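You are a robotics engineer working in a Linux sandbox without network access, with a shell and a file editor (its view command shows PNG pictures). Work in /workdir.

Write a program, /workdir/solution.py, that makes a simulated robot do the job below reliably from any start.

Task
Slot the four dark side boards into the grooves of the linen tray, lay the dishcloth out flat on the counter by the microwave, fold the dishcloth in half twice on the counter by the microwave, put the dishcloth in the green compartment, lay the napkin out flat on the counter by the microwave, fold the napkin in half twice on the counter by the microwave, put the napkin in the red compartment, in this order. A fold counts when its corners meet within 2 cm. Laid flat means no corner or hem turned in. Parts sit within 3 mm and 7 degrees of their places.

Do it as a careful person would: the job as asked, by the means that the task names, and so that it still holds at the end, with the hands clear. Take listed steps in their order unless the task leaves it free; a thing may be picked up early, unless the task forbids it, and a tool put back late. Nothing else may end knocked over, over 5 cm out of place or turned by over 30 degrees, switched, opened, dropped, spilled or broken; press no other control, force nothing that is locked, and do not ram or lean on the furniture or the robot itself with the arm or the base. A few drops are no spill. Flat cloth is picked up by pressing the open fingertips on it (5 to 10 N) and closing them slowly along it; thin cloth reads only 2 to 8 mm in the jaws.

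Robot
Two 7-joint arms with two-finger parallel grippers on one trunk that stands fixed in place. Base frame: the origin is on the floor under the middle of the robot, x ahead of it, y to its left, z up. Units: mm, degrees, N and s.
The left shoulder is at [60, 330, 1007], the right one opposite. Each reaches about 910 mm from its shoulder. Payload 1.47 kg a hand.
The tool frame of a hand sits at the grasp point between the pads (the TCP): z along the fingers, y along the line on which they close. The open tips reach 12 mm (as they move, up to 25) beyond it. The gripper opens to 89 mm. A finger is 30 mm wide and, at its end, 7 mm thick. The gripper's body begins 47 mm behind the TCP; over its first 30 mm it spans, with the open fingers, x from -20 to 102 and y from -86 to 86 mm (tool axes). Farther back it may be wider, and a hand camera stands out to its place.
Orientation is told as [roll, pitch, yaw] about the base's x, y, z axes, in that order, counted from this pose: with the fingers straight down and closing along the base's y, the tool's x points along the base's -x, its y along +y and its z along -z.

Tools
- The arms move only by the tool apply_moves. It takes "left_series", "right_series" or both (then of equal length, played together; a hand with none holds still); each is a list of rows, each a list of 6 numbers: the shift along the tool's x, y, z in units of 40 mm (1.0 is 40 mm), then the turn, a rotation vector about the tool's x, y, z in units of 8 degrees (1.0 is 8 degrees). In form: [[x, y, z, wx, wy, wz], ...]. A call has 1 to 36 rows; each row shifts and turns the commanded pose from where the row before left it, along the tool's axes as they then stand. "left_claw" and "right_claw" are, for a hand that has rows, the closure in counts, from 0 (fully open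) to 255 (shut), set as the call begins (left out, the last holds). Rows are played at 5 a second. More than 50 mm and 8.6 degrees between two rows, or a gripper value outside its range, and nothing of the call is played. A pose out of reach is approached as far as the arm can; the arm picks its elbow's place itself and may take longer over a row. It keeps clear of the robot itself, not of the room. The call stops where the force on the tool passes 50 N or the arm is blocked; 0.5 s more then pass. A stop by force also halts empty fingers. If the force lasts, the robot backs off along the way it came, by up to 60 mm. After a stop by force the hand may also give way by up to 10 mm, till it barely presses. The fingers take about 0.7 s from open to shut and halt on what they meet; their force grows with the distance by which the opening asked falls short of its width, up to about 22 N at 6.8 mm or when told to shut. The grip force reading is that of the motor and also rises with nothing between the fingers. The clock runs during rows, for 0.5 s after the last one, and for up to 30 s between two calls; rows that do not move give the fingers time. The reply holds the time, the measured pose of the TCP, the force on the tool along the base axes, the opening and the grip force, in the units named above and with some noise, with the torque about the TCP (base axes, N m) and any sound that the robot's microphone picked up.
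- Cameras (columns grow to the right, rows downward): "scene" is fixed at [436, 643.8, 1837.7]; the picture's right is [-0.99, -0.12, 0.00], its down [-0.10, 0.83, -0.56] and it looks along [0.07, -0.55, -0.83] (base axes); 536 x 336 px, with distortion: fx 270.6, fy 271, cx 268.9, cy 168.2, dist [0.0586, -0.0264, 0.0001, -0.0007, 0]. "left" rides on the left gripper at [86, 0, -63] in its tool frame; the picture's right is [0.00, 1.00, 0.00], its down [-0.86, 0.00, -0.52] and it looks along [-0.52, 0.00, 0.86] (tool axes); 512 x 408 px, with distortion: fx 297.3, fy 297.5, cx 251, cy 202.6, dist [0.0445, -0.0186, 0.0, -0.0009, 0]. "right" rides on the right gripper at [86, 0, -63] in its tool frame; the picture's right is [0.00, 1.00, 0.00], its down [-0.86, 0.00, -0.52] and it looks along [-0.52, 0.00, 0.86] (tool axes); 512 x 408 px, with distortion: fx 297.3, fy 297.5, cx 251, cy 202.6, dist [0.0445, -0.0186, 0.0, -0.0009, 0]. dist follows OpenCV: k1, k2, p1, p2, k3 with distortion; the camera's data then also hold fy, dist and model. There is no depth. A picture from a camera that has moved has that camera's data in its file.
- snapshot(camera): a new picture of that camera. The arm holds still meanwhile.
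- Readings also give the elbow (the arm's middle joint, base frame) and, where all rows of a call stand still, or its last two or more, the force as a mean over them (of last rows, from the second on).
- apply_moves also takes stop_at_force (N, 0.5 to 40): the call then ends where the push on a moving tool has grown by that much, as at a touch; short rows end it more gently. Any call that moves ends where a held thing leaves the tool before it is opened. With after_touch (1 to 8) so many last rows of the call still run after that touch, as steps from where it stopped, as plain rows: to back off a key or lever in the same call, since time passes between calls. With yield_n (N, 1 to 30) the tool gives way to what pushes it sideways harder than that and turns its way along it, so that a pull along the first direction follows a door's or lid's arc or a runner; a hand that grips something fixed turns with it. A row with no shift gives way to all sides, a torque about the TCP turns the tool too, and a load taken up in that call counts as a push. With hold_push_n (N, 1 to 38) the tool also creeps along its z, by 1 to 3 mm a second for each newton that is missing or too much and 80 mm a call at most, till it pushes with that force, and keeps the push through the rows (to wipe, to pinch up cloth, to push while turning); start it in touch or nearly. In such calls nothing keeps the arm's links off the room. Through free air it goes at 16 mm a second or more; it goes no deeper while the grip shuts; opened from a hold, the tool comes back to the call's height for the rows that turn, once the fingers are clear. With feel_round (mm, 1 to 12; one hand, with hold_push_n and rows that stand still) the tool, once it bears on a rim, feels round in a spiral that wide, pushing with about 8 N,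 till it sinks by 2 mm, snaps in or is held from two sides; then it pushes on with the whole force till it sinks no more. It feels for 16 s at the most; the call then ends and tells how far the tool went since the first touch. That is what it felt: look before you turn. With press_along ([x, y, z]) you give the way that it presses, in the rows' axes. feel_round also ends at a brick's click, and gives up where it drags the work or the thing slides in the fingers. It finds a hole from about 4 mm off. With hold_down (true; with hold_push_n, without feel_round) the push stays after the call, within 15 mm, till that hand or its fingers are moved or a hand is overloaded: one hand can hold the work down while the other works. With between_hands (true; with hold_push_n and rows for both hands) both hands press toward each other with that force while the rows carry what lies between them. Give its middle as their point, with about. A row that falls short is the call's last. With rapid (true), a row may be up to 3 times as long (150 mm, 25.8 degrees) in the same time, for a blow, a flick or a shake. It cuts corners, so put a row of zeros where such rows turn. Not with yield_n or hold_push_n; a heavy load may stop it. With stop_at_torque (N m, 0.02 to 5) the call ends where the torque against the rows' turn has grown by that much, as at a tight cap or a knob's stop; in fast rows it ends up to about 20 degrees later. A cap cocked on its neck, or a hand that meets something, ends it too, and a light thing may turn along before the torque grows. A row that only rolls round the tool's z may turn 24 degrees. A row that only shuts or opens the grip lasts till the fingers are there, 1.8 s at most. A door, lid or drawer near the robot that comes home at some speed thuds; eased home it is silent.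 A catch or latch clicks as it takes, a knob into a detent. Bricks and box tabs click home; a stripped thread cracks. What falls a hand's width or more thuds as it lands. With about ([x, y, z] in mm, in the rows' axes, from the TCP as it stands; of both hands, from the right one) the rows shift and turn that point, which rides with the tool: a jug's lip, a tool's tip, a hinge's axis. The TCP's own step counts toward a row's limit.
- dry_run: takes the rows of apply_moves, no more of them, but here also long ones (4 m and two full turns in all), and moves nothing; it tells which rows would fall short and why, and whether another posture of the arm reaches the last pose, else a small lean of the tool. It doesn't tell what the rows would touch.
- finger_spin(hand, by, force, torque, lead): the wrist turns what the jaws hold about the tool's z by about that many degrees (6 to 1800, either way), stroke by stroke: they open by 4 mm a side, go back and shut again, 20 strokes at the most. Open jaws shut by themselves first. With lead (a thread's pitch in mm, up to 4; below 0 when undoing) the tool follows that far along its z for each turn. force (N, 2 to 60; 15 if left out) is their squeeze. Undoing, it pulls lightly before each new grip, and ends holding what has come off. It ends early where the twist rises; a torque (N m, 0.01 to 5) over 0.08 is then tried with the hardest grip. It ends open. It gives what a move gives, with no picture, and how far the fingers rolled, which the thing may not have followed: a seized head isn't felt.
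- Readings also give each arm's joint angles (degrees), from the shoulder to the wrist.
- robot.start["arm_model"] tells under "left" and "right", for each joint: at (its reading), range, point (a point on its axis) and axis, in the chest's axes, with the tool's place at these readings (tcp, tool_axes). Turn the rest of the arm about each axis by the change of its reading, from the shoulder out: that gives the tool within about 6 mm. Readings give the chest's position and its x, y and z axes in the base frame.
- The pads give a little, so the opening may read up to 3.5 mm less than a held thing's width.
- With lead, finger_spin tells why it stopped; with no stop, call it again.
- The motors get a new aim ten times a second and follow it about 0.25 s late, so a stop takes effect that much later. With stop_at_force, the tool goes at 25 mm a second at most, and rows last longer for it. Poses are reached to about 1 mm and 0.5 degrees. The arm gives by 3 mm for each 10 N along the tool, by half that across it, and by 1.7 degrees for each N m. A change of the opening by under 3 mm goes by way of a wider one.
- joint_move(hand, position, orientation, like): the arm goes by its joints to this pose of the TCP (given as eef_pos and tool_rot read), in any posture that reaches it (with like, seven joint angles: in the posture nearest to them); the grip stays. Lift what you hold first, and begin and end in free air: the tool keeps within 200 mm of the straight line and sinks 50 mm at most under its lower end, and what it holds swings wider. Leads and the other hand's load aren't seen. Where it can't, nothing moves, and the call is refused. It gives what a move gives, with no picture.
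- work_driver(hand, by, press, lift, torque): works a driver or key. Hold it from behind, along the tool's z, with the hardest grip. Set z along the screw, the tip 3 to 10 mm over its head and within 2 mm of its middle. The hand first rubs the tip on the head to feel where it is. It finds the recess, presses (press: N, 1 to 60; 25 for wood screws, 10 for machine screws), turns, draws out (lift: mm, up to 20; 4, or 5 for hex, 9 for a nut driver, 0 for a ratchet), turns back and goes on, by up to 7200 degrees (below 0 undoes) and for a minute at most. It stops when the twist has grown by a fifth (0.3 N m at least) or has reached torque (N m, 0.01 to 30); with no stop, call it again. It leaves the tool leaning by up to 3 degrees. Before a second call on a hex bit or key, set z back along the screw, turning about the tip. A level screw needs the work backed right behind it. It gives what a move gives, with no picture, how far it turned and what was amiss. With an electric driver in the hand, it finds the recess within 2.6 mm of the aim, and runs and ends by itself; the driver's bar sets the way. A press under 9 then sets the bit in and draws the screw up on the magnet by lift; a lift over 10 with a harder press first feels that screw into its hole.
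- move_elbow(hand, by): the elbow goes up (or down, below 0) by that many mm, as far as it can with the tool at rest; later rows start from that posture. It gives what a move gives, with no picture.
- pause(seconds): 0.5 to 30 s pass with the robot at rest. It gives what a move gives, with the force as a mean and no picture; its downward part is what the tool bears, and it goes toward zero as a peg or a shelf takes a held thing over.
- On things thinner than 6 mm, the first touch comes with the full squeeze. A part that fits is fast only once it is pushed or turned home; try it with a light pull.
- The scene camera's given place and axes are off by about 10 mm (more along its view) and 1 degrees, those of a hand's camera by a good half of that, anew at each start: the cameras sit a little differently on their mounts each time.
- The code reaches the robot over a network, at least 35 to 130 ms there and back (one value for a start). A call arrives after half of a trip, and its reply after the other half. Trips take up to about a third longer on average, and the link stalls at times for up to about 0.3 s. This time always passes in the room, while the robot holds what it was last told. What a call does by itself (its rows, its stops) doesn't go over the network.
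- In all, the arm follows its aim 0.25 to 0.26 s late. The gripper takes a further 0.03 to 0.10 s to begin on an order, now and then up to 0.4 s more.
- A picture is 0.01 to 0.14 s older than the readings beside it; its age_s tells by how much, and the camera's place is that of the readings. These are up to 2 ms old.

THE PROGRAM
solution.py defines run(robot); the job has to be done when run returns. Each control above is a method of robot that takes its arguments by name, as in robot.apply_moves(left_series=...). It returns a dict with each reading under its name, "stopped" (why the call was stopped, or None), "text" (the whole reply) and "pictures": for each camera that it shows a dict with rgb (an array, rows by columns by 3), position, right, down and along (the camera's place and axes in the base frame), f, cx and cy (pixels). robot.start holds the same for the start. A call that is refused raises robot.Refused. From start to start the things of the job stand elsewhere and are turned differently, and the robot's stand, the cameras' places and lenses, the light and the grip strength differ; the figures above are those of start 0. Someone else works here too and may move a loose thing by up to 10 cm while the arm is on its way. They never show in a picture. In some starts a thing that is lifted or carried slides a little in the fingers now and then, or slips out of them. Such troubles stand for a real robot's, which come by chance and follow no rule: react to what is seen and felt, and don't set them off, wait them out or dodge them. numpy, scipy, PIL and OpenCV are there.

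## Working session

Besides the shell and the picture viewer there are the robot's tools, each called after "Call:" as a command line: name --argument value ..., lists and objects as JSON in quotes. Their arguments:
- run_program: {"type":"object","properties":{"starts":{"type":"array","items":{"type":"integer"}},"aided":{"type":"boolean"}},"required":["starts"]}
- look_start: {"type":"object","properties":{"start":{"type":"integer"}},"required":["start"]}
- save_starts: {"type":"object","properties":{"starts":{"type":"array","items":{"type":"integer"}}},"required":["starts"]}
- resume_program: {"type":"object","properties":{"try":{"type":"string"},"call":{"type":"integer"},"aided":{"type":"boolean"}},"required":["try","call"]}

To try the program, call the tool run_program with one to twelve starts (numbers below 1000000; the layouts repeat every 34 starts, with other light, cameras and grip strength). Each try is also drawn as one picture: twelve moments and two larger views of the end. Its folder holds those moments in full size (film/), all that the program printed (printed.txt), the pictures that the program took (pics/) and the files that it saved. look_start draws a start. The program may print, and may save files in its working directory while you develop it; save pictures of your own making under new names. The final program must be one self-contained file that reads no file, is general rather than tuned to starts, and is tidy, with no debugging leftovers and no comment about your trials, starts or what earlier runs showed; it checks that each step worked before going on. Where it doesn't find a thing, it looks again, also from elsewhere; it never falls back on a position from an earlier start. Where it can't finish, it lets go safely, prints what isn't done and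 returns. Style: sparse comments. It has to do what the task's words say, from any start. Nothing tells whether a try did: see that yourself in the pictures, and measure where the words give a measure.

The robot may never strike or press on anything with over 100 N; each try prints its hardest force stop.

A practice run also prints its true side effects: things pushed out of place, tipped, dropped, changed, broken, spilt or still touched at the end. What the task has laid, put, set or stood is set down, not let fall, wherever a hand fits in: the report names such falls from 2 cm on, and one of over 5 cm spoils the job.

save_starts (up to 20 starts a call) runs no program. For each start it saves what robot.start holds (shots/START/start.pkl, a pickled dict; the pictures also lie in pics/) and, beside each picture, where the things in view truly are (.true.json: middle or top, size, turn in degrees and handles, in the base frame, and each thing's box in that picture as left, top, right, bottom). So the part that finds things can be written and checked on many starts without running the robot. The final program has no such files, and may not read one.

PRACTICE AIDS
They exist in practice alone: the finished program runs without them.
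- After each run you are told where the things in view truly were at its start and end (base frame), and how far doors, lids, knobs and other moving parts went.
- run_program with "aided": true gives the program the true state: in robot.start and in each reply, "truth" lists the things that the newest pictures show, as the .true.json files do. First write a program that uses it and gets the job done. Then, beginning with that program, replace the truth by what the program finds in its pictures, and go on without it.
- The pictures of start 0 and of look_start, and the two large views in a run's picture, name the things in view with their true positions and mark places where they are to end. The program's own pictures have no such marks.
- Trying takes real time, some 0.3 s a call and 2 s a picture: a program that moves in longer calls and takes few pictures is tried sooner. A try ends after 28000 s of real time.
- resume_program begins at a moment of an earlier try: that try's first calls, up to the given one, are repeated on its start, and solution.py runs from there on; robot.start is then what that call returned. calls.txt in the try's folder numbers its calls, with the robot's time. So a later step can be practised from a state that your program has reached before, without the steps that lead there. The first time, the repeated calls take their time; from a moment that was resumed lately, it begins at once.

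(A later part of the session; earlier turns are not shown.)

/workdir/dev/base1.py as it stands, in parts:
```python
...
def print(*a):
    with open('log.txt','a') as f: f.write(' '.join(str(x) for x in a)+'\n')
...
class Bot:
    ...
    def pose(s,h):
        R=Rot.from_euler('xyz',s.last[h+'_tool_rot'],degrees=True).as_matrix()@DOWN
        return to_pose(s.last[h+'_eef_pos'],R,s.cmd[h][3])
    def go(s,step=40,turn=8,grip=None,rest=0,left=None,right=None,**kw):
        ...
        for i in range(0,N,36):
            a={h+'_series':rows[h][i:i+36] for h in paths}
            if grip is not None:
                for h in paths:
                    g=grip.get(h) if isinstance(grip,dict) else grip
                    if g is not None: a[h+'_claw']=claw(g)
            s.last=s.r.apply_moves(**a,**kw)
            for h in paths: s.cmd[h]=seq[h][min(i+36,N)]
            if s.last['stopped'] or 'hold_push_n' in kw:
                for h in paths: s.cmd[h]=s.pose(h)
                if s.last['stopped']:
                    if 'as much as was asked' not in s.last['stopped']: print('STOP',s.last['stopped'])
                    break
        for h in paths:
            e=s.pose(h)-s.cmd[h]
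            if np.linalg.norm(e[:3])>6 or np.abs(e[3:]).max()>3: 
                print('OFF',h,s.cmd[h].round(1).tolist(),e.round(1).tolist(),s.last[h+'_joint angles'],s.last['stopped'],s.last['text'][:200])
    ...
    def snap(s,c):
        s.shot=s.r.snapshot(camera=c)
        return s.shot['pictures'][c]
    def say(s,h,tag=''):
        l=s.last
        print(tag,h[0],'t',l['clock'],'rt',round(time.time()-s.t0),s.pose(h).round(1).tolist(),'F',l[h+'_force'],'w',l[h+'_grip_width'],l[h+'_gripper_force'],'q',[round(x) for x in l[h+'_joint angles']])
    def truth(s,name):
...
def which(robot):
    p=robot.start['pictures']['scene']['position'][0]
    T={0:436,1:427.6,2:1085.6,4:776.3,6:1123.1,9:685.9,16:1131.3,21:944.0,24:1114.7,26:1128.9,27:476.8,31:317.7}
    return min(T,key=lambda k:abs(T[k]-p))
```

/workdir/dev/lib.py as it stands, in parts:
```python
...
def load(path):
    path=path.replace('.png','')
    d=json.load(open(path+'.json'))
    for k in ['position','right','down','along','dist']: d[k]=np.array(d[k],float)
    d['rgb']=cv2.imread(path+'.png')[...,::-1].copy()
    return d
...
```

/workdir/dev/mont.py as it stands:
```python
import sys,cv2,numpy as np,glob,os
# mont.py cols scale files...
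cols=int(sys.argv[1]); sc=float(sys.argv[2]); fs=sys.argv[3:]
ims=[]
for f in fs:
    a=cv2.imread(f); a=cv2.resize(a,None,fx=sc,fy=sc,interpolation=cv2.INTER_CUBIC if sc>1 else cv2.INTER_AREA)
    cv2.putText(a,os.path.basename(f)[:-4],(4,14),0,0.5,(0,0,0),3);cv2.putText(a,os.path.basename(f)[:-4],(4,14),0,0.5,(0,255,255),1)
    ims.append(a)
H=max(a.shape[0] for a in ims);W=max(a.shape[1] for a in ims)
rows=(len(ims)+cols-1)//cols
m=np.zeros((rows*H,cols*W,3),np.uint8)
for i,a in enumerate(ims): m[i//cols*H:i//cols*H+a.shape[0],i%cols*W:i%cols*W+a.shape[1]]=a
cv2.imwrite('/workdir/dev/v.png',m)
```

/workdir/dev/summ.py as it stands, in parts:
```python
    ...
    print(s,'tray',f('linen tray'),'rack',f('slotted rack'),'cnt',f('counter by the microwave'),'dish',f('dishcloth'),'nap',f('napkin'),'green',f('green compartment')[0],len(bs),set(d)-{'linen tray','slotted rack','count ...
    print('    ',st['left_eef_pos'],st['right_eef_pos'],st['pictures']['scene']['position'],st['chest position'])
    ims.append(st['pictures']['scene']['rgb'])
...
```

```bash
cd /workdir; cat runs/006*/log.txt
```

```text
 l t 3.1 rt 3 [480.5, 420.5, 1099.4, 269.9, -0.0, -0.2] F [-0.4, 0.2, 0.3] w 40.0 0.1 q [-3, -9, -8, 105, -1, 84, 79]
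 r t 3.1 rt 3 [480.7, -100.3, 1101.3, -270.1, -0.0, -0.2] F [0.0, 0.2, -0.5] w 39.9 0.0 q [29, 1, -1, 94, 0, 85, 119]
press r t 6.2 rt 7 [534.0, 153.5, 935.5, -270.2, 0.3, 0.3] F [0.3, 0.6, 2.1] w 39.9 0.1 q [45, 46, 1, 55, 0, 78, 136]
shut r t 7.3 rt 11 [534.6, 153.1, 936.1, -270.2, -0.1, 0.3] F [-0.4, -0.1, 3.8] w 2.9 21.8 q [45, 47, 1, 54, 0, 79, 136]
 dishcloth [[592, 233, 912], [698, 179, 911], [691, 148, 924], [534, 171, 911]] open 0.26 top 980.0
 r t 9.3 rt 18 [440.7, 109.6, 999.8, -270.1, -0.0, -0.2] F [0.1, 0.3, -0.4] w 2.9 22.2 q [48, 21, 1, 84, -1, 75, 140]
 dishcloth [[564, 296, 914], [698, 172, 911], [587, 143, 955], [440, 127, 974]] open 0.52 top 988.0
 dishcloth [[564, 296, 915], [698, 172, 911], [582, 142, 955], [440, 127, 974]] open 0.52 top 988.0
press l t 12.8 rt 28 [584.1, 284.2, 935.7, 270.0, 0.0, -0.2] F [-0.8, -0.2, 4.2] w 40.4 0.7 q [4, 12, 0, 107, 0, 61, 95]
shut l t 14.0 rt 32 [584.6, 284.0, 936.1, 270.0, 0.2, -0.3] F [-0.3, 0.2, 3.6] w 0.2 16.9 q [4, 12, 1, 107, 0, 61, 95]
 dishcloth [[585, 297, 911], [698, 172, 911], [579, 144, 954], [440, 127, 974]] open 0.51 top 988.0
 l t 16.6 rt 40 [560.3, 320.2, 1199.1, 269.9, 19.7, 0.1] F [-0.1, 1.0, 0.5] w 0.2 17.1 q [3, -8, -1, 94, -1, 74, 92]
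 r t 16.6 rt 40 [560.7, 149.3, 1200.2, -270.0, 19.8, 24.8] F [0.1, 0.0, -0.4] w 2.9 22.0 q [42, 24, 1, 59, 5, 66, 132]
 dishcloth [[535, 277, 950], [691, 142, 911], [568, 27, 972], [567, 176, 1185]] open 0.21 top 1197.0
 l t 17.5 rt 43 [559.9, 329.8, 1199.9, 269.9, 19.8, 0.1] F [-1.4, 0.5, 0.8] w 0.2 15.9 q [2, -8, -2, 94, 0, 74, 90]
 l t 18.4 rt 45 [559.6, 340.1, 1199.8, 269.9, 19.8, 0.1] F [0.5, -0.3, -0.6] w 0.2 17.1 q [2, -8, -3, 94, 0, 74, 89]
 l t 19.4 rt 48 [559.6, 350.1, 1199.8, 269.9, 19.8, 0.1] F [-0.6, 1.1, -0.4] w 0.2 17.3 q [1, -8, -4, 94, 0, 74, 88]
 l t 20.4 rt 50 [560.0, 359.4, 1199.8, 269.9, 19.8, 0.1] F [0.2, 0.3, 0.4] w 0.2 16.8 q [1, -8, -4, 94, 1, 74, 86]
 l t 21.3 rt 52 [560.0, 369.6, 1199.8, 269.9, 19.8, 0.1] F [0.5, -0.4, 0.0] w 0.2 16.9 q [0, -8, -5, 94, 1, 74, 85]
 l t 22.2 rt 54 [560.2, 379.6, 1199.9, 269.9, 19.8, 0.1] F [0.0, 0.1, -0.2] w 0.2 16.4 q [0, -8, -6, 94, 1, 74, 84]
 dishcloth [[554, 277, 949], [690, 142, 911], [601, 69, 963], [567, 176, 1186]] open 0.22 top 1198.0
 l t 27.5 rt 72 [399.7, 374.0, 948.7, 269.9, -15.1, 0.0] F [0.2, -1.0, -0.5] w 0.2 16.8 q [-1, -11, -5, 130, -3, 76, 85]
 r t 27.5 rt 72 [400.5, 150.3, 950.1, -270.1, -14.9, 10.1] F [-0.4, 0.1, 0.7] w 2.9 21.7 q [43, 26, 6, 87, 16, 70, 133]
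 dishcloth [[597, 281, 937], [670, 125, 911], [602, 94, 924], [394, 172, 929]] open 0.52 top 950.0
 dishcloth [[598, 281, 936], [670, 125, 911], [602, 94, 922], [360, 160, 911]] open 0.54 top 950.0
 l t 31.9 rt 80 [600.1, 259.7, 1248.7, 179.9, 25.0, 0.2] F [-0.4, 0.1, 0.0] w 40.1 0.1 q [15, 0, -6, 80, -4, 76, 9]
 dishcloth [[598, 281, 936], [670, 125, 911], [602, 94, 922], [360, 160, 911]] open 0.54 top 950.0
 l t 3.4 rt 3 [480.3, 420.3, 1100.1, 225.1, 0.1, 0.0] F [0.4, 0.1, 0.2] w 40.1 0.0 q [8, -10, -18, 105, -3, 84, 36]
 r t 3.4 rt 3 [478.8, -101.4, 1100.4, -224.9, -0.1, 0.1] F [-0.2, 0.5, 0.3] w 40.5 0.1 q [40, 0, -11, 95, 0, 85, 74]
press r t 7.4 rt 8 [532.6, 153.8, 936.0, -225.1, 0.3, 0.1] F [-1.0, -0.3, 1.5] w 40.5 0.0 q [50, 47, -8, 55, 6, 79, 88]
shut r t 13.0 rt 23 [533.2, 153.1, 937.4, -225.2, -0.0, -0.1] F [0.4, -1.0, 4.5] w 2.4 5.1 q [50, 47, -8, 53, 6, 80, 88]
 dishcloth [[590, 243, 928], [698, 179, 911], [692, 146, 918], [509, 168, 911]] open 0.25 top 977.0
 r t 15.0 rt 30 [438.3, 110.7, 1001.5, -225.1, 0.1, -0.1] F [0.3, -0.2, -0.7] w 2.4 5.3 q [56, 21, -8, 84, 3, 75, 93]
 dishcloth [[604, 278, 911], [699, 173, 911], [606, 141, 947], [416, 126, 970]] open 0.42 top 997.0
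 dishcloth [[593, 282, 913], [699, 173, 911], [607, 141, 947], [417, 126, 970]] open 0.43 top 997.0
press l t 19.1 rt 42 [613.3, 270.8, 935.4, 225.0, 0.1, -0.1] F [-0.2, 0.1, 3.4] w 40.1 0.1 q [18, 18, -14, 99, 5, 63, 48]
shut l t 20.3 rt 47 [613.7, 270.8, 935.6, 225.0, 0.2, -0.1] F [1.0, 1.2, 3.7] w 0.0 22.1 q [18, 18, -14, 99, 5, 63, 48]
 dishcloth [[601, 272, 911], [699, 173, 911], [606, 142, 944], [417, 125, 970]] open 0.42 top 996.0
STOP stopped in row 3 (left hand): the held thing left the tool; the commanded pose is now the measured one
 l t 21.4 rt 50 [613.9, 270.9, 957.2, 225.0, 0.6, -0.1] F [-0.8, -0.8, 1.5] w 0.0 22.4 q [18, 17, -14, 97, 4, 65, 48]
 r t 21.4 rt 50 [438.4, 110.1, 1010.7, -225.2, -0.0, -0.1] F [-0.2, 0.2, -0.3] w 2.4 4.7 q [56, 21, -8, 82, 3, 77, 93]
 dishcloth [[585, 279, 914], [699, 173, 911], [600, 142, 933], [417, 125, 979]] open 0.43 top 999.0
 l t 22.5 rt 52 [613.9, 279.7, 955.6, 224.9, 0.4, -0.1] F [-0.7, -0.3, -0.2] w 0.0 21.9 q [17, 17, -14, 98, 5, 66, 47]
 l t 23.5 rt 55 [613.2, 289.2, 954.2, 224.9, 0.4, -0.1] F [-0.8, 0.1, 0.0] w 0.0 21.9 q [17, 17, -14, 98, 5, 65, 46]
 l t 24.6 rt 57 [614.1, 299.5, 954.2, 224.9, 0.4, -0.1] F [0.2, 0.8, -1.1] w 0.0 22.4 q [16, 17, -15, 98, 5, 65, 45]
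 l t 25.6 rt 61 [613.7, 310.0, 954.1, 224.9, 0.4, -0.1] F [0.4, -0.2, 0.3] w 0.0 22.3 q [15, 17, -15, 98, 5, 65, 44]
 l t 26.6 rt 63 [613.2, 319.4, 953.9, 224.9, 0.4, -0.1] F [0.5, 0.7, 0.8] w 0.0 21.7 q [15, 17, -15, 98, 5, 65, 43]
 l t 27.6 rt 65 [612.9, 329.0, 954.1, 224.9, 0.4, -0.1] F [-0.5, 1.1, 0.0] w 0.0 22.1 q [14, 17, -16, 99, 5, 65, 42]
 dishcloth [[585, 279, 914], [699, 173, 911], [601, 142, 934], [417, 125, 980]] open 0.43 top 1002.0
 l t 35.0 rt 93 [399.1, 326.1, 947.9, 269.7, -15.3, 0.2] F [-0.1, 0.6, 0.6] w 0.0 21.9 q [16, -12, -15, 130, -3, 76, 93]
 r t 35.0 rt 93 [399.9, 149.5, 950.3, -270.1, -14.9, 10.0] F [0.2, 0.8, 0.1] w 2.4 4.9 q [53, 26, -6, 87, 22, 72, 130]
 dishcloth [[615, 272, 911], [689, 177, 911], [593, 152, 932], [389, 180, 925]] open 0.49 top 948.0
 dishcloth [[617, 274, 911], [689, 177, 911], [593, 152, 930], [362, 164, 911]] open 0.51 top 947.0
 l t 39.7 rt 101 [602.7, 259.0, 1247.6, 179.7, 24.8, 0.1] F [0.7, 0.1, -0.9] w 40.0 0.0 q [28, 0, -19, 79, -4, 76, 9]
 dishcloth [[617, 274, 911], [689, 177, 911], [593, 152, 930], [358, 165, 911]] open 0.52 top 947.0
```

```bash
cd /workdir; python3 dev/mont.py 4 0.8 $(ls runs/006_start0/pics/*.png | tail -n +4) $(ls runs/006_start1/pics/*.png | tail -n +4); cat runs/006_start1/calls.txt | head -5
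```

```text
1 3.4 s apply_moves
2 7.4 s apply_moves
3 13.0 s apply_moves
4 15.0 s apply_moves
5 16.7 s apply_moves
```

View /workdir/dev/v.png

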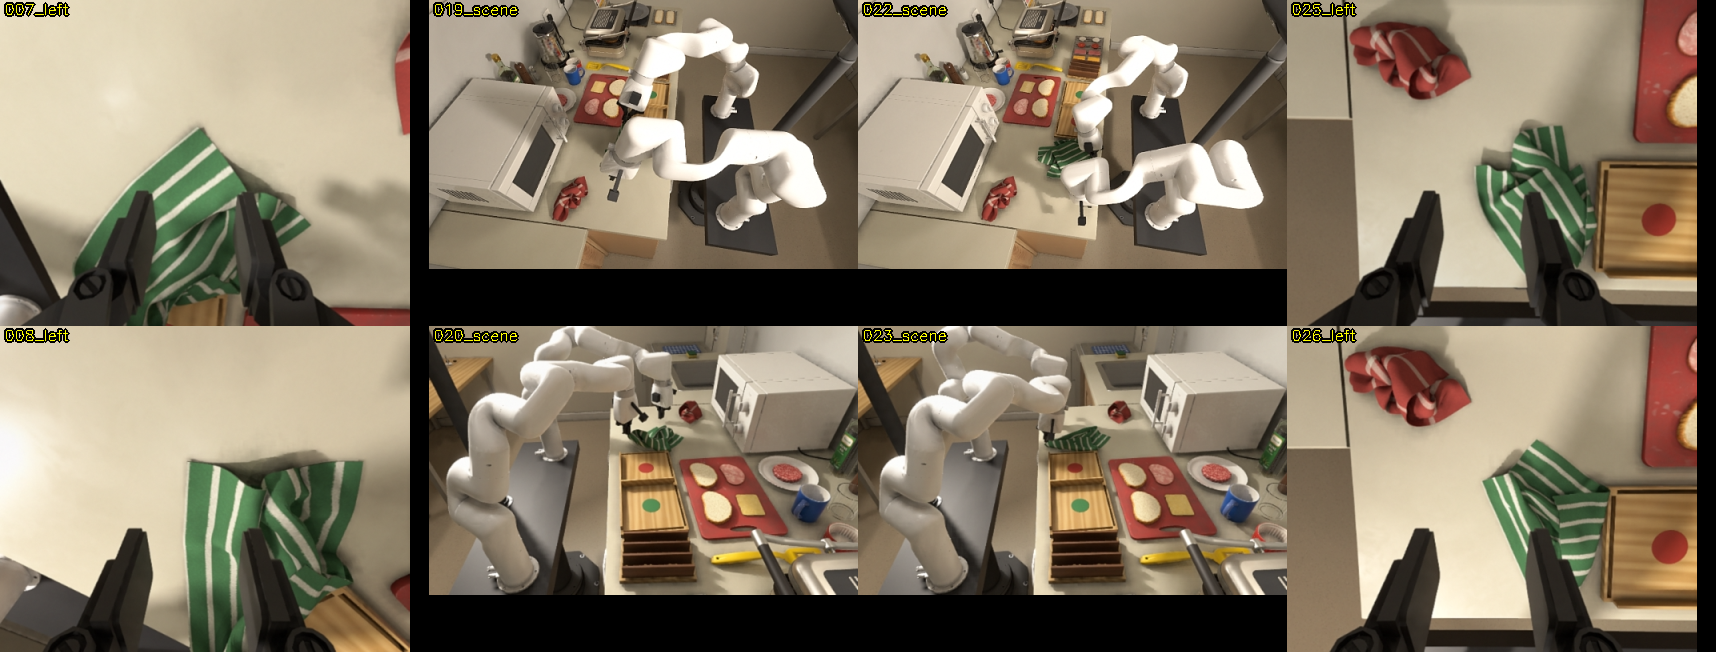

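```bash
cd /workdir; mkdir -p parts; cat > parts/a_core.py <<'E'
"""Build the linen tray, then flatten, fold and stow the dishcloth and the napkin."""
import itertools

import cv2
import numpy as np
from scipy import ndimage
from scipy.optimize import least_squares
from scipy.spatial.transform import Rotation

HANDS = ("left", "right")
SIDE = {"left": 1, "right": -1}
OTHER = {"left": "right", "right": "left"}
FINGERS_DOWN = np.diag([-1.0, 1.0, -1.0])
OPEN = 88.7
TIP = 24.5
WRIST_BACK, WRIST_ASIDE, ARM_SPAN = 247.0, 76.0, 636.0

DISC_GAP, DISC_RADIUS, TRAY_FLOOR = 194.0, 29.0, 16.0


class Failure(Exception):
    """A step that cannot be completed."""


def unit(v):
    return np.asarray(v, float) / max(np.linalg.norm(v), 1e-9)


def heading(degrees):
    return np.array([np.cos(np.radians(degrees)), np.sin(np.radians(degrees))])


def bearing(v):
    return np.degrees(np.arctan2(v[1], v[0]))


def nearest(angle, to, period=360):
    return to + (angle - to + period / 2) % period - period / 2


def pose(xy, z, yaw, lean=(0, 0)):
    """TCP place, unwrapped yaw, and the level direction in which the fingers lean (degrees)."""
    return np.array([xy[0], xy[1], z, yaw, lean[0], lean[1]], float)


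def shifted(p, xy=(0, 0), z=0.0):
    return p + pose(xy, z, 0)


def lean_matrix(lean):
    return Rotation.from_rotvec([lean[1], -lean[0], 0], degrees=True).as_matrix()


def axes(p):
    return lean_matrix(p[4:]) @ Rotation.from_euler("z", p[3], degrees=True).as_matrix() @ FINGERS_DOWN


def pose_of(place, frame, near_yaw):
    z = frame[:, 2]
    lean = np.degrees(np.arctan2(np.hypot(z[0], z[1]), -z[2])) * unit(z[:2])
    spin = lean_matrix(lean).T @ frame @ FINGERS_DOWN
    return pose(place, place[2], nearest(bearing(spin[:, 0]), near_yaw), lean)


def row_between(a, b):
    frame = axes(a)
    turn = Rotation.from_matrix(frame.T @ axes(b)).as_rotvec(degrees=True)
    return np.r_[frame.T @ (b[:3] - a[:3]) / 40, turn / 8].tolist()


class View:
    """A picture with its camera; mount corrects the given place and axes, in the camera's frame."""

    def __init__(self, picture, mount=(0,) * 6):
        self.picture = picture
        self.rgb = picture["rgb"]
        given = Rotation.from_matrix(np.array([picture[k] for k in ("right", "down", "along")]).T)
        self.origin = np.array(picture["position"]) + given.apply(mount[:3])
        self.frame = (given * Rotation.from_rotvec(mount[3:], degrees=True)).as_matrix()
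        self.lens = np.array([[picture["f"], 0, picture["cx"]],
                              [0, picture.get("fy", picture["f"]), picture["cy"]], [0, 0, 1]])
        self.dist = np.array(picture.get("dist", np.zeros(5)), float)

    def rays(self, pixels):
        flat = cv2.undistortPoints(np.asarray(pixels, float).reshape(-1, 1, 2), self.lens, self.dist)[:, 0]
        return np.c_[flat, np.ones(len(flat))] @ self.frame.T

    def on_level(self, pixels, z):
        rays = self.rays(pixels)
        return self.origin[:2] + rays[:, :2] * ((z - self.origin[2]) / np.minimum(rays[:, 2:], -1e-3))

    def project(self, points):
        local = (np.asarray(points, float) - self.origin) @ self.frame
        depth = np.maximum(local[..., 2], 1e-3)
        x, y = local[..., 0] / depth, local[..., 1] / depth
        r = np.minimum(x * x + y * y, 2.0)
        k1, k2, p1, p2, k3 = self.dist
        gain = 1 + r * (k1 + r * (k2 + r * k3))
        x, y = np.clip(x, -3, 3), np.clip(y, -3, 3)
        u = x * gain + 2 * p1 * x * y + p2 * (r + 2 * x * x)
        v = y * gain + 2 * p2 * x * y + p1 * (r + 2 * y * y)
        return np.stack([u, v], -1) * np.diag(self.lens)[:2] + self.lens[:2, 2]

    def sample(self, image, xy, z, outside=0):
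        """Values of an image at the level places xy (rows by columns by 2)."""
        pixels = self.project(np.dstack([xy, np.broadcast_to(z, xy.shape[:2])])).astype(np.float32)
        return cv2.remap(image, pixels, None, cv2.INTER_LINEAR, borderValue=outside)

    def tints(self):
        """Log ratios of red and of blue to green."""
        light = np.log(cv2.GaussianBlur(self.rgb.astype(np.float32), (0, 0), 0.6) + 6)
        return light[..., 0] - light[..., 1], light[..., 2] - light[..., 1]


class Arms:
    """Moves the hands through absolute poses and keeps the latest readings."""

    def __init__(self, robot):
        self.robot = robot
        self.reading = robot.start
        self.aim = {hand: pose((0, 0), 0, 100 * SIDE[hand]) for hand in HANDS}
        self.aim = {hand: self.measured(hand) for hand in HANDS}
        self.mount = {camera: np.zeros(6) for camera in HANDS + ("scene",)}
        chest = np.array(robot.start["chest position"])
        self.shoulder = {hand: chest + robot.start["arm_model"][hand]["point"][0] for hand in HANDS}

    def measured(self, hand):
        turn = Rotation.from_euler("xyz", self.reading[hand + "_tool_rot"], degrees=True)
        return pose_of(self.reading[hand + "_eef_pos"], turn.as_matrix() @ FINGERS_DOWN, self.aim[hand][3])

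    def width(self, hand):
        return self.reading[hand + "_grip_width"]

    def force(self, hand):
        return np.array(self.reading[hand + "_force"])

    def span(self, hand, p):
        """Distance from the shoulder to the wrist that the pose needs."""
        z = axes(p)[:, 2]
        arm = p[:3] - WRIST_BACK * z - self.shoulder[hand]
        return np.hypot(arm @ z, np.linalg.norm(arm - (arm @ z) * z) - WRIST_ASIDE)

    def outward(self, hand, xy):
        return unit(xy[:2] - self.shoulder[hand][:2])

    def reaching(self, hand, p, way=None, most=65):
        """The pose with the least added lean that brings it within reach."""
        way = self.outward(hand, p) if way is None else way
        options = [p + pose((0, 0), 0, 0, way * lean) for lean in range(most + 1)]
        return min(options, key=lambda q: max(self.span(hand, q), ARM_SPAN))

    def move(self, paths, step=100, turn=22, grip=None, rest=0, **options):
        """Play the hands' waypoints together; returns why it stopped early, or None."""
        paths = {hand: np.atleast_2d(path) for hand, path in paths.items()}
        tracks = {hand: [self.aim[hand]] for hand in paths}
        for leg in range(max(map(len, paths.values()))):
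            goals = {hand: path[min(leg, len(path) - 1)] for hand, path in paths.items()}
            gaps = np.array([goals[hand] - tracks[hand][-1] for hand in paths])
            shift = np.linalg.norm(gaps[:, :3], axis=1).max() / (step[leg] if np.ndim(step) else step)
            swing = (np.abs(gaps[:, 3]) + np.linalg.norm(gaps[:, 4:], axis=1)).max() / turn
            count = int(np.ceil(max(shift, swing, 0.5)))
            for hand in paths:
                tracks[hand] += list(np.linspace(tracks[hand][-1], goals[hand], count + 1)[1:])
        for hand, track in tracks.items():
            track += [track[-1]] * rest
            opening = grip.get(hand) if isinstance(grip, dict) else grip
            if opening is not None:
                options[hand + "_claw"] = int(np.clip(round(255 * (1 - opening / OPEN)), 0, 255))
        for first in range(0, len(track) - 1, 36):
            parts = {hand: track[first:first + 37] for hand, track in tracks.items()}
            series = {hand + "_series": [row_between(a, b) for a, b in zip(part, part[1:])]
                      for hand, part in parts.items()}
            rows = np.concatenate(list(series.values()))
            if np.linalg.norm(rows[:, :3], axis=1).max() > 1.24 or np.linalg.norm(rows[:, 3:], axis=1).max() > 1.06:
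                series["rapid"] = True
            self.reading = self.robot.apply_moves(**series, **options)
            for hand, part in parts.items():
                drifted = self.reading["stopped"] or "hold_push_n" in options
                self.aim[hand] = self.measured(hand) if drifted else part[-1]
            if self.reading["stopped"]:
                break
        return self.reading["stopped"]

    def grip(self, hands, opening, rest=0):
        return self.move({hand: self.aim[hand] for hand in hands}, grip=opening, rest=rest)

    def settle(self, hand, goal, within=0.3):
        """Close the small gap between the measured pose and the goal."""
        for _ in range(4):
            self.aim[hand] = self.measured(hand)
            gap = goal - self.aim[hand]
            if np.linalg.norm(gap[:2]) < within and abs(gap[2]) < 3 * within and np.abs(gap[3:]).max() < within:
                return
            self.move({hand: goal}, step=20, turn=8, rest=1)

    def look(self, camera):
        return View(self.robot.snapshot(camera=camera)["pictures"][camera], self.mount[camera])

    def viewpoint(self, hand, target, distance, yaw, lean, down=-0.15):
        """A reachable pose that shows the target above the fingers in the hand's picture."""
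        start = View(self.robot.start["pictures"][hand])
        turn = Rotation.from_euler("xyz", self.robot.start[hand + "_tool_rot"], degrees=True)
        tool = turn.as_matrix() @ FINGERS_DOWN
        sight = tool.T @ (start.origin - self.robot.start[hand + "_eef_pos"]
                          + distance * start.frame @ unit([0, down, 1]))
        options = []
        for extra in range(0, 41, 2):
            p = pose((0, 0), 0, yaw, lean + extra * self.outward(hand, target))
            p[:3] = target - axes(p) @ sight
            options.append(p)
        return min(options, key=lambda q: max(self.span(hand, q), ARM_SPAN - 15))
E
cat > parts/b_tray.py <<'E'


def disc_outlines(view):
    """Outlines of the round green and red marks that lie on light wood."""
    red, blue = view.tints()
    wood = (red > 0.08) & (red < 0.55) & (blue < -0.28)
    found = {"green": [], "red": []}
    for colour, level in (("green", -0.15 - red), ("red", red - 0.66)):
        fine = cv2.resize(level, None, fx=3, fy=3, interpolation=cv2.INTER_LINEAR) > 0
        for contour in cv2.findContours(fine.astype(np.uint8), cv2.RETR_LIST, cv2.CHAIN_APPROX_NONE)[0]:
            if len(contour) < 40:
                continue
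            outline = (contour[:, 0] - 1) / 3.0
            centre, size, angle = cv2.fitEllipse(outline.astype(np.float32))
            if not min(size) > max(3, 0.3 * max(size)):
                continue
            local = (outline - centre) @ np.array([heading(angle), heading(angle + 90)]).T
            roundness = np.abs(np.linalg.norm(2 * local / size, axis=1) - 1).max() * min(size) / 2
            ring = np.rint(centre + (outline - centre) * (1.2 + 4 / min(size))).astype(int)
            inside = (ring >= 0).all() and (ring < red.shape[::-1]).all()
            if roundness < 1.5 and inside and wood[ring[:, 1], ring[:, 0]].mean() > 0.7:
                found[colour].append(outline[np.linspace(0, len(outline), 36, endpoint=False).astype(int)])
    return found


def disc_pair(view):
    """The two marks' outlines and rough places, from their known size and spacing."""
    found = disc_outlines(view)
    for outlines in itertools.product(found["green"], found["red"]):
        rims = [view.on_level(outline, view.origin[2] - 1) - view.origin[:2] for outline in outlines]
        circles = [cv2.minEnclosingCircle((1000 * rim).astype(np.float32)) for rim in rims]
        centres = np.array([centre for centre, _ in circles]) / 1000
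        drop = DISC_GAP / np.linalg.norm(centres[1] - centres[0])
        if all(abs(radius / 1000 * drop / DISC_RADIUS - 1) < 0.25 for _, radius in circles):
            return outlines, view.origin + drop * np.c_[centres, [-1, -1]]
    return None


class Tray:
    """The tray's frame: midway between the marks, y toward the red one, z on its floor."""

    def __init__(self, x, y, z, yaw):
        self.xy, self.z, self.yaw = np.array([x, y]), z, yaw

    @classmethod
    def from_marks(cls, marks):
        return cls(*marks.mean(0), bearing(marks[1] - marks[0]) - 90)

    def place(self, x, y):
        return self.xy + x * heading(self.yaw) + y * heading(self.yaw + 90)

    def mark(self, colour):
        return self.place(0, DISC_GAP / 2 * (1 if colour == "red" else -1))


def fit_tray(sightings, tray, mount, free_mount):
    """Fit the tray, and with free_mount the camera's mount and the tray's height, to the marks' outlines."""
    def unpack(v):
        return Tray(v[0], v[1], v[5] if free_mount else tray.z, v[2]), (v[6:] if free_mount else mount)

    def misfit(v):
        guess, seat = unpack(v)
        errors = [seat * [0.03, 0.03, 0.03, 0.3, 0.3, 0.3]]
        for picture, outlines in sightings:
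            view = View(picture, seat)
            for colour, outline, radius in zip(("green", "red"), outlines, v[3:5]):
                errors.append(np.linalg.norm(view.on_level(outline, guess.z) - guess.mark(colour), axis=1) - radius)
        return np.concatenate(errors)

    first = [*tray.xy, tray.yaw, DISC_RADIUS, DISC_RADIUS] + ([tray.z, *mount] if free_mount else [])
    fit = least_squares(misfit, first)
    return (*unpack(fit.x), np.sqrt(np.mean(fit.fun[6:] ** 2)))
E
cat > dev/dbg.py <<'E'


import time as _time, pickle as _pickle
_T0=_time.time()
def log(*a):
    with open('log.txt','a') as f: f.write(' '.join(str(np.round(x,1).tolist()) if isinstance(x,np.ndarray) else (f'{x:.2f}' if isinstance(x,float) else str(x)) for x in a)+'\n')
def say(a,h,tag=''):
    l=a.reading
    log(tag,h[0],'t',l['clock'],'rt',round(_time.time()-_T0),a.measured(h),'F',l[h+'_force'],'w',l[h+'_grip_width'],l[h+'_gripper_force'],'q',[round(x) for x in l[h+'_joint angles']])
def which(robot):
    p=robot.start['pictures']['scene']['position'][0]
    T={0:436,1:427.6,2:1085.6,4:776.3,6:1123.1,9:685.9,16:1131.3,21:944.0,24:1114.7,26:1128.9,27:476.8,31:317.7}
    return min(T,key=lambda k:abs(T[k]-p))
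E
cat parts/a_core.py parts/b_tray.py dev/dbg.py > dev/sol.py; cd dev; python3 - <<'E'
import pickle,json
from sol import *
for s in range(34):
    st=pickle.load(open(f'../shots/{s}/start.pkl','rb'))
    t=json.load(open(f'../shots/{s}/pics/000_scene.true.json'))
    g=np.mean([x['top'] for x in t['things'] if 'compartment' in x['name']],0)
    o=[]
    for c,p in st['pictures'].items():
        r=disc_pair(View(p))
        o.append((c[0],None if r is None else (r[1].mean(0)-g).round().astype(int).tolist()))
    print(s,o)
E
```

```text
0 [('s', [1, -2, -1]), ('r', [6, -2, -6]), ('l', None)]
1 [('s', [-5, 4, -21]), ('r', [5, 4, -11]), ('l', None)]
2 [('s', [-8, 25, 7]), ('r', [7, 7, 3]), ('l', None)]
3 [('s', [4, -3, 6]), ('r', [-2, -4, -1]), ('l', None)]
4 [('s', [14, 7, 32]), ('r', [11, -7, -7]), ('l', None)]
5 [('s', [44, 7, -1]), ('r', [-1, -2, 3]), ('l', None)]
6 [('s', [18, 2, 23]), ('r', [-3, 8, -6]), ('l', None)]
7 [('s', [6, 10, -8]), ('r', [1, -2, -3]), ('l', None)]
8 [('s', [29, 10, -8]), ('r', None), ('l', None)]
9 [('s', [7, 8, 45]), ('r', [-6, 3, -3]), ('l', None)]
10 [('s', [7, 27, -7]), ('r', None), ('l', None)]
11 [('s', [-3, 5, -2]), ('r', [10, -5, -4]), ('l', None)]
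12 [('s', None), ('r', [10, 1, -5]), ('l', None)]
13 [('s', None), ('r', None), ('l', None)]
14 [('s', [-3, 0, 21]), ('r', [-11, -5, 7]), ('l', None)]
15 [('s', [10, -9, -14]), ('r', [4, 7, 9]), ('l', None)]
16 [('s', [2, -3, -2]), ('r', [-2, 4, 0]), ('l', None)]
17 [('s', [24, 4, -30]), ('r', [-3, 0, 6]), ('l', None)]
18 [('s', [0, -4, 7]), ('r', [4, -2, -5]), ('l', None)]
19 [('s', [-11, -3, -15]), ('r', [5, 7, 0]), ('l', None)]
20 [('s', [6, 7, 3]), ('r', None), ('l', None)]
21 [('s', [0, 9, -9]), ('r', [6, 2, 2]), ('l', None)]
22 [('s', [16, -8, -22]), ('r', [5, -8, -2]), ('l', None)]
23 [('s', [-12, -16, -8]), ('r', [5, 8, -6]), ('l', None)]
24 [('s', [-3, -2, -16]), ('r', [2, -2, -1]), ('l', None)]
25 [('s', [16, -8, 14]), ('r', [4, 4, -7]), ('l', [2, 2, -6])]
26 [('s', [-11, -5, -8]), ('r', [-5, 7, -2]), ('l', None)]
27 [('s', [3, -10, -13]), ('r', [13, 7, -12]), ('l', None)]
28 [('s', [18, -8, 23]), ('r', None), ('l', None)]
29 [('s', [-1, -7, 14]), ('r', [5, -6, -8]), ('l', [7, 6, 4])]
30 [('s', [8, 3, 19]), ('r', [4, -9, -8]), ('l', None)]
31 [('s', [-4, -4, 16]), ('r', [-1, -4, 1]), ('l', None)]
32 [('s', [-22, -4, -11]), ('r', [-6, 6, 1]), ('l', [-1, 0, -12])]
33 [('s', [-10, -7, 1]), ('r', [-2, -4, 10]), ('l', None)]
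```

```bash
cd /workdir; cat > parts/c_survey.py <<'E'


class Workplace:
    """The arms, and what has been measured of the tray and the counter."""

    def __init__(self, robot):
        self.arms = Arms(robot)
        self.tray = None
        self.counter = None

    def rest_pose(self, hand):
        shoulder = self.arms.shoulder[hand]
        return pose(shoulder[:2] + [360, 30 * SIDE[hand]], shoulder[2] + 190, 180 * SIDE[hand])

    def survey(self):
        """Find the tray, and calibrate each hand's camera on its marks."""
        arms = self.arms
        for camera in ("right", "left", "scene"):
            seen = disc_pair(View(arms.robot.start["pictures"][camera]))
            if seen:
                self.tray = Tray.from_marks(seen[1])
                break
        arms.move({hand: self.rest_pose(hand) - pose((0, 0), 0, 100 * SIDE[hand]) for hand in HANDS})
        if self.tray is None:
            self.tray = Tray.from_marks(self.search_tray("right")[1][1])
        for hand in HANDS:
            self.calibrate(hand)
            if hand == "left":
                arms.move({hand: self.rest_pose(hand)})
        self.counter = self.tray.z - TRAY_FLOOR

    def search_tray(self, hand):
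        arms = self.arms
        for y in (150, 300, 0, 420):
            place = arms.shoulder[hand] + [450, -y * SIDE[hand], 260]
            arms.move({hand: arms.reaching(hand, pose(place, place[2], 180 * SIDE[hand], (20, 0)))})
            view = arms.look(hand)
            seen = disc_pair(view)
            if seen:
                return view, seen
        raise Failure("the linen tray was not found")

    def calibrate(self, hand):
        arms, sightings = self.arms, []
        stations = [(300, 70, 0), (260, 110, 25), (400, 180, 30), (220, 180, 0), (270, 250, 10),
                    (350, 220, 15), (330, 140, 15), (380, 90, 20)]
        for distance, yaw, lean in stations:
            middle = np.r_[self.tray.xy, self.tray.z]
            way = arms.outward(hand, middle)
            arms.move({hand: arms.viewpoint(hand, middle, distance, yaw * SIDE[hand], lean * way)}, rest=2)
            view = arms.look(hand)
            seen = disc_pair(view)
            if not seen:
                continue
            if not sightings or np.linalg.norm(seen[1].mean(0) - middle) > 30:
                self.tray, sightings = Tray.from_marks(seen[1]), []
            sightings = sightings[-4:] + [(view.picture, seen[0])]
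            if len(sightings) == 5:
                tray, mount, misfit = fit_tray(sightings, self.tray, np.zeros(6), True)
                log("calib", hand, tray.xy, tray.z, tray.yaw, mount, misfit)  #D
                if misfit < 0.5:
                    self.tray, arms.mount[hand] = tray, mount
                    return
        raise Failure("the %s camera could not be calibrated" % hand)
E
cat parts/[abc]_*.py dev/dbg.py > solution.py; cat >> solution.py <<'E'
def run(robot):
    w=Workplace(robot); a=w.arms; w.survey(); say(a,'right')
    _pickle.dump((a.mount,vars(w.tray)),open('cal.pkl','wb'))
    T=w.tray
    for tgt,d,yaw,lean in [((0,-190),200,-180,(25,0)),((0,-290),260,-180,(25,0)),((0,-290),240,-180,(25,-20)),((0,-290),240,-180,(25,20)),((90,-97),170,-90,(0,25))]:
        a.move({'right':a.viewpoint('right',np.r_[T.place(*tgt),T.z+20],d,yaw,np.array(lean))},rest=2); a.look('right'); say(a,'right')
    p=pose(T.place(0,-97),T.z+35,-180)
    a.move({'right':[shifted(p,z=80),p]},grip=0)
    for z in (26,24,22,20):
        a.move({'right':pose(p,T.z+z,-180)},step=4,rest=3); say(a,'right','floor %.1f'%(a.measured('right')[2]-T.z))
    a.move({'right':shifted(p,z=120)})
E
```

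```text
(no output)
```

Call:
run_program --starts '[3,13,14,33]'

```text
start 3: the program ran to its end; ended at 50 s after 46 calls; force stops 0; side effects: none; picture: runs/007_start3/film.png
truly, at the start (base frame, mm): side board middle [530.0, -336.0, 942.0], turned 5.0 degrees; side board middle [533.0, -370.0, 942.0], turned 5.0 degrees; side board middle [536.0, -404.0, 942.0], turned 5.0 degrees; side board middle [539.0, -438.0, 942.0], turned 5.0 degrees; dishcloth middle [681.0, 200.0, 929.0], its own corners [[641.0, 293.0, 929.0], [749.0, 229.0, 911.0], [743.0, 196.0, 920.0], [566.0, 221.0, 911.0]], 26% lying open; counter by the microwave top [680.0, 300.0, 910.0], turned -90.0 degrees; green compartment top [552.0, -192.0, 926.0], turned -90.0 degrees; napkin middle [825.0, 443.0, 933.0], its own corners [[836.0, 419.0, 911.0], [801.0, 338.0, 913.0], [846.0, 374.0, 911.0], [826.0, 527.0, 911.0]], 20% lying open; red compartment top [552.0, 2.0, 926.0], turned -90.0 degrees; linen tray middle [555.0, -95.0, 933.0], turned -90.0 degrees; slotted rack middle [535.0, -387.0, 918.0], turned -85.0 degrees
truly, at the end (base frame, mm): side board middle [530.0, -336.0, 942.0], turned 5.0 degrees; side board middle [533.0, -370.0, 942.0], turned 5.0 degrees; side board middle [536.0, -404.0, 942.0], turned 5.0 degrees; side board middle [539.0, -438.0, 942.0], turned 5.0 degrees; dishcloth middle [681.0, 200.0, 929.0], its own corners [[641.0, 293.0, 929.0], [749.0, 229.0, 911.0], [743.0, 196.0, 920.0], [566.0, 221.0, 911.0]], 26% lying open; counter by the microwave top [680.0, 300.0, 910.0], turned -90.0 degrees; green compartment top [552.0, -192.0, 926.0], turned -90.0 degrees; napkin middle [825.0, 443.0, 933.0], its own corners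 [[836.0, 419.0, 911.0], [801.0, 338.0, 913.0], [846.0, 374.0, 911.0], [826.0, 527.0, 911.0]], 20% lying open; red compartment top [552.0, 2.0, 926.0], turned -90.0 degrees; linen tray middle [555.0, -95.0, 933.0], turned -90.0 degrees; slotted rack middle [535.0, -387.0, 918.0], turned -85.0 degrees; bread slice middle [762.0, -219.0, 928.0]; bread slice middle [760.0, -63.0, 928.0]; plastic board middle [820.0, -140.0, 915.0], turned -90.0 degrees; cheese slice middle [875.0, -215.0, 923.0]; cheddar strip middle [603.0, -522.0, 920.0], turned 2.0 degrees

start 13: the program crashed; ended at 8 s after 9 calls; force stops 0; side effects: none; picture: runs/007_start13/film.png
truly, at the start (base frame, mm): side board middle [499.0, -389.0, 942.0], turned 4.0 degrees; side board middle [501.0, -423.0, 942.0], turned 4.0 degrees; side board middle [503.0, -457.0, 942.0], turned 4.0 degrees; side board middle [505.0, -490.0, 942.0], turned 4.0 degrees; dishcloth middle [631.0, 150.0, 929.0], its own corners [[591.0, 243.0, 929.0], [699.0, 179.0, 911.0], [693.0, 146.0, 920.0], [516.0, 171.0, 911.0]], 26% lying open; counter by the microwave top [630.0, 250.0, 910.0], turned -90.0 degrees; green compartment top [502.0, -242.0, 926.0], turned -90.0 degrees; napkin middle [775.0, 393.0, 933.0], its own corners [[786.0, 369.0, 911.0], [751.0, 288.0, 913.0], [796.0, 324.0, 911.0], [776.0, 477.0, 911.0]], 20% lying open; red compartment top [502.0, -48.0, 926.0], turned -90.0 degrees; ham strip middle [457.0, -644.0, 921.0], turned -2.0 degrees; cheddar strip middle [457.0, -572.0, 920.0], turned -2.0 degrees; tomato slice middle [457.0, -716.0, 921.0], turned -2.0 degrees; filling tray middle [505.0, -680.0, 914.0], turned -90.0 degrees; mozzarella slice middle [457.0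, -788.0, 921.0], turned -2.0 degrees; ham strip middle [553.0, -644.0, 921.0], turned 2.0 degrees; cheddar strip middle [553.0, -572.0, 920.0], turned 2.0 degrees
truly, at the end (base frame, mm): side board middle [499.0, -389.0, 942.0], turned 4.0 degrees; side board middle [501.0, -423.0, 942.0], turned 4.0 degrees; side board middle [503.0, -457.0, 942.0], turned 4.0 degrees; side board middle [505.0, -490.0, 942.0], turned 4.0 degrees; dishcloth middle [631.0, 150.0, 929.0], its own corners [[591.0, 243.0, 929.0], [699.0, 179.0, 911.0], [693.0, 146.0, 920.0], [516.0, 171.0, 911.0]], 26% lying open; counter by the microwave top [630.0, 250.0, 910.0], turned -90.0 degrees; green compartment top [502.0, -242.0, 926.0], turned -90.0 degrees; napkin middle [775.0, 393.0, 933.0], its own corners [[786.0, 369.0, 911.0], [751.0, 288.0, 913.0], [796.0, 324.0, 911.0], [776.0, 477.0, 911.0]], 20% lying open; red compartment top [502.0, -48.0, 926.0], turned -90.0 degrees
Traceback (most recent call last):
  File "solution.py", line 362, in run
    w=Workplace(robot); a=w.arms; w.survey(); say(a,'right')
                                  ~~~~~~~~^^
  File "solution.py", line 308, in survey
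    self.tray = Tray.from_marks(self.search_tray("right")[1][1])
                                ~~~~~~~~~~~~~~~~^^^^^^^^^
  File "solution.py", line 324, in search_tray
    raise Failure("the linen tray was not found")
<run_path>.Failure: the linen tray was not found

start 14: the program crashed; ended at 33 s after 34 calls; force stops 0; side effects: none; picture: runs/007_start14/film.png
truly, at the start (base frame, mm): side board middle [454.0, -439.0, 942.0], turned 5.0 degrees; side board middle [457.0, -473.0, 942.0], turned 5.0 degrees; side board middle [460.0, -507.0, 942.0], turned 5.0 degrees; side board middle [463.0, -540.0, 942.0], turned 5.0 degrees; dishcloth middle [581.0, 100.0, 929.0], its own corners [[541.0, 193.0, 929.0], [648.0, 129.0, 911.0], [643.0, 96.0, 920.0], [466.0, 121.0, 911.0]], 26% lying open; counter by the microwave top [580.0, 200.0, 910.0], turned -90.0 degrees; green compartment top [452.0, -292.0, 926.0], turned -90.0 degrees; napkin middle [725.0, 343.0, 933.0], its own corners [[736.0, 319.0, 911.0], [701.0, 238.0, 913.0], [746.0, 274.0, 911.0], [726.0, 427.0, 911.0]], 20% lying open; red compartment top [452.0, -98.0, 926.0], turned -90.0 degrees; linen tray middle [455.0, -195.0, 933.0], turned -90.0 degrees; slotted rack middle [458.0, -490.0, 918.0], turned -85.0 degrees; bread slice middle [660.0, -163.0, 928.0]; bread slice middle [662.0, -319.0, 928.0]
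truly, at the end (base frame, mm): side board middle [454.0, -439.0, 942.0], turned 5.0 degrees; side board middle [457.0, -473.0, 942.0], turned 5.0 degrees; side board middle [460.0, -507.0, 942.0], turned 5.0 degrees; side board middle [463.0, -540.0, 942.0], turned 5.0 degrees; dishcloth middle [581.0, 100.0, 929.0], its own corners [[541.0, 193.0, 929.0], [648.0, 129.0, 911.0], [643.0, 96.0, 920.0], [466.0, 121.0, 911.0]], 26% lying open; counter by the microwave top [580.0, 200.0, 910.0], turned -90.0 degrees; green compartment top [452.0, -292.0, 926.0], turned -90.0 degrees; napkin middle [725.0, 343.0, 933.0], its own corners [[736.0, 319.0, 911.0], [701.0, 238.0, 913.0], [746.0, 274.0, 911.0], [726.0, 427.0, 911.0]], 20% lying open; red compartment top [452.0, -98.0, 926.0], turned -90.0 degrees; linen tray middle [455.0, -195.0, 933.0], turned -90.0 degrees; bread slice middle [660.0, -163.0, 928.0]; bread slice middle [662.0, -319.0, 928.0]
truly, parts that move: microwave power dial turns from 0 (shut) to 180 (open) degrees: 180 at the start, 180 to 180 on the way, 180 at the end; middle cabinet drawer slides from 0 (shut) to 475 (open) mm: 0 at the start, 0 to 0 on the way, 0 at the end
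Traceback (most recent call last):
  File "solution.py", line 362, in run
    w=Workplace(robot); a=w.arms; w.survey(); say(a,'right')
                                  ~~~~~~~~^^
  File "solution.py", line 310, in survey
    self.calibrate(hand)
    ~~~~~~~~~~~~~~^^^^^^
  File "solution.py", line 347, in calibrate
    raise Failure("the %s camera could not be calibrated" % hand)
<run_path>.Failure: the right camera could not be calibrated

start 33: the program ran to its end; ended at 50 s after 50 calls; force stops 0; side effects: none; picture: runs/007_start33/film.png
truly, at the start (base frame, mm): side board middle [516.0, -280.0, 942.0], turned 2.0 degrees; side board middle [517.0, -314.0, 942.0], turned 2.0 degrees; side board middle [518.0, -348.0, 942.0], turned 2.0 degrees; side board middle [520.0, -382.0, 942.0], turned 2.0 degrees; dishcloth middle [631.0, 250.0, 929.0], its own corners [[591.0, 343.0, 929.0], [698.0, 279.0, 911.0], [693.0, 246.0, 920.0], [516.0, 271.0, 911.0]], 26% lying open; counter by the microwave top [630.0, 350.0, 910.0], turned -90.0 degrees; green compartment top [502.0, -142.0, 926.0], turned -90.0 degrees; napkin middle [775.0, 493.0, 933.0], its own corners [[786.0, 469.0, 911.0], [751.0, 388.0, 913.0], [796.0, 424.0, 911.0], [776.0, 577.0, 911.0]], 20% lying open; red compartment top [502.0, 52.0, 926.0], turned -90.0 degrees; linen tray middle [505.0, -45.0, 933.0], turned -90.0 degrees
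truly, at the end (base frame, mm): side board middle [516.0, -280.0, 942.0], turned 2.0 degrees; side board middle [517.0, -314.0, 942.0], turned 2.0 degrees; side board middle [518.0, -348.0, 942.0], turned 2.0 degrees; side board middle [520.0, -382.0, 942.0], turned 2.0 degrees; dishcloth middle [631.0, 250.0, 929.0], its own corners [[591.0, 343.0, 929.0], [698.0, 279.0, 911.0], [693.0, 246.0, 920.0], [516.0, 271.0, 911.0]], 26% lying open; counter by the microwave top [630.0, 350.0, 910.0], turned -90.0 degrees; green compartment top [502.0, -142.0, 926.0], turned -90.0 degrees; napkin middle [775.0, 493.0, 933.0], its own corners [[786.0, 469.0, 911.0], [751.0, 388.0, 913.0], [796.0, 424.0, 911.0], [776.0, 577.0, 911.0]], 20% lying open; red compartment top [502.0, 52.0, 926.0], turned -90.0 degrees; linen tray middle [505.0, -45.0, 933.0], turned -90.0 degrees; slotted rack middle [518.0, -331.0, 918.0], turned -88.0 degrees; bread slice middle [712.0, -169.0, 928.0]; bread slice middle [710.0, -13.0, 928.0]; plastic board middle [770.0, -90.0, 915.0], turned -90.0 degrees; middle cabinet drawer middle [592.0, -265.0, 778.0], slid to 0.0 (shut 0.0, open 475.0); cheese slice middle [825.0, -165.0, 923.0]
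truly, parts that move: middle cabinet drawer slides from 0 (shut) to 475 (open) mm: 0 at the start, 0 to 0 on the way, 0 at the end
```

```bash
cd /workdir; cat runs/007*/log.txt | grep -v '^ r'; tail -n 12 runs/007_start3/log.txt | grep '^ r'
```

```text
calib left [454.8, -194.7] 926.11 0.11 [2.1, -1.6, -4.9, -0.4, 0.1, 0.0] 0.25
calib left [553.4, -95.6] 925.61 -0.57 [4.5, -1.5, -11.8, 0.0, 0.1, 0.8] 0.29
calib right [554.7, -95.9] 924.45 1.12 [0.9, 5.4, 2.8, 0.4, 0.4, -1.3] 0.23
floor 27.2 r t 44.30 rt 69 [556.6, -192.0, 951.7, -180.0, 0.1, 0.0] F [0.6, -0.4, 0.1] w 0.00 22.80 q [144, -16, -123, 108, -15, 64, 26]
floor 25.8 r t 45.60 rt 71 [556.7, -192.1, 950.3, -180.0, 0.0, 0.0] F [-0.1, -0.7, 2.9] w 0.00 22.00 q [144, -16, -123, 108, -15, 64, 26]
floor 25.7 r t 47.00 rt 73 [557.0, -192.0, 950.2, -179.9, 0.1, 0.0] F [-2.5, 0.1, 7.2] w 0.00 22.40 q [144, -16, -123, 108, -15, 64, 26]
floor 25.7 r t 48.40 rt 75 [557.0, -192.0, 950.2, -179.9, 0.1, 0.0] F [-4.3, -0.9, 11.5] w 0.00 22.00 q [144, -16, -123, 108, -15, 64, 26]
calib left [504.0, -45.3] 926.09 0.31 [1.3, 2.8, 1.5, -0.3, 0.3, -0.3] 0.24
calib right [505.1, -44.5] 924.68 0.68 [1.2, -2.1, 12.8, -0.1, 0.6, -1.3] 0.28
floor 27.3 r t 44.30 rt 74 [506.5, -141.1, 952.0, -179.7, -0.1, -0.1] F [-0.5, 0.0, 0.5] w 0.00 20.70 q [45, 4, -23, 115, 2, 61, 21]
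floor 25.5 r t 46.40 rt 76 [506.8, -141.7, 950.2, -179.8, 0.0, -0.1] F [-0.5, 0.7, 0.9] w 0.00 20.60 q [45, 4, -23, 115, 2, 61, 21]
floor 25.4 r t 47.80 rt 78 [506.6, -141.5, 950.1, -179.7, 0.0, 0.0] F [0.0, 0.0, 5.2] w 0.00 20.00 q [45, 4, -22, 115, 2, 61, 21]
floor 25.4 r t 49.20 rt 80 [506.6, -141.5, 950.1, -179.7, 0.1, 0.0] F [0.1, -2.1, 10.3] w 0.00 19.90 q [45, 4, -22, 115, 2, 61, 21]
 r t 32.00 rt 50 [525.8, -94.1, 1168.5, -140.1, 13.5, 6.6] F [-0.2, 0.1, 0.1] w 88.70 0.10 q [43, -2, -16, 90, -1, 76, -13]
 r t 33.80 rt 53 [500.0, -286.1, 1051.6, -179.9, 25.1, -0.1] F [0.0, 0.4, -0.6] w 88.70 0.00 q [32, -28, -22, 136, -20, 46, 21]
 r t 35.20 rt 56 [499.3, -388.0, 1110.1, -180.0, 25.1, -0.1] F [-0.1, 0.3, 0.1] w 88.70 0.00 q [31, -31, -31, 127, -19, 56, 7]
 r t 36.50 rt 58 [502.3, -331.7, 1081.3, -180.2, 25.0, -19.9] F [1.0, 0.3, 0.4] w 88.70 0.10 q [25, -25, -13, 130, -36, 58, 28]
 r t 38.00 rt 61 [503.0, -439.4, 1083.4, -180.1, 25.0, 20.0] F [-0.2, 0.2, -0.8] w 88.70 0.10 q [41, -33, -54, 124, -2, 56, -12]
 r t 40.30 rt 65 [645.2, -250.3, 1019.1, -89.9, 0.2, 25.0] F [0.0, 0.2, 0.4] w 88.70 0.00 q [130, -42, -107, 83, -17, 75, -72]
```

```bash
cd /workdir; python3 dev/mont.py 6 0.55 $(ls runs/007_start13/pics/*.png | tail -n +4) $(ls runs/007_start14/pics/*right.png | tail -n +2) $(ls runs/007_start3/pics/*right.png | tail -n 6)
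```

```text
(no output)
```

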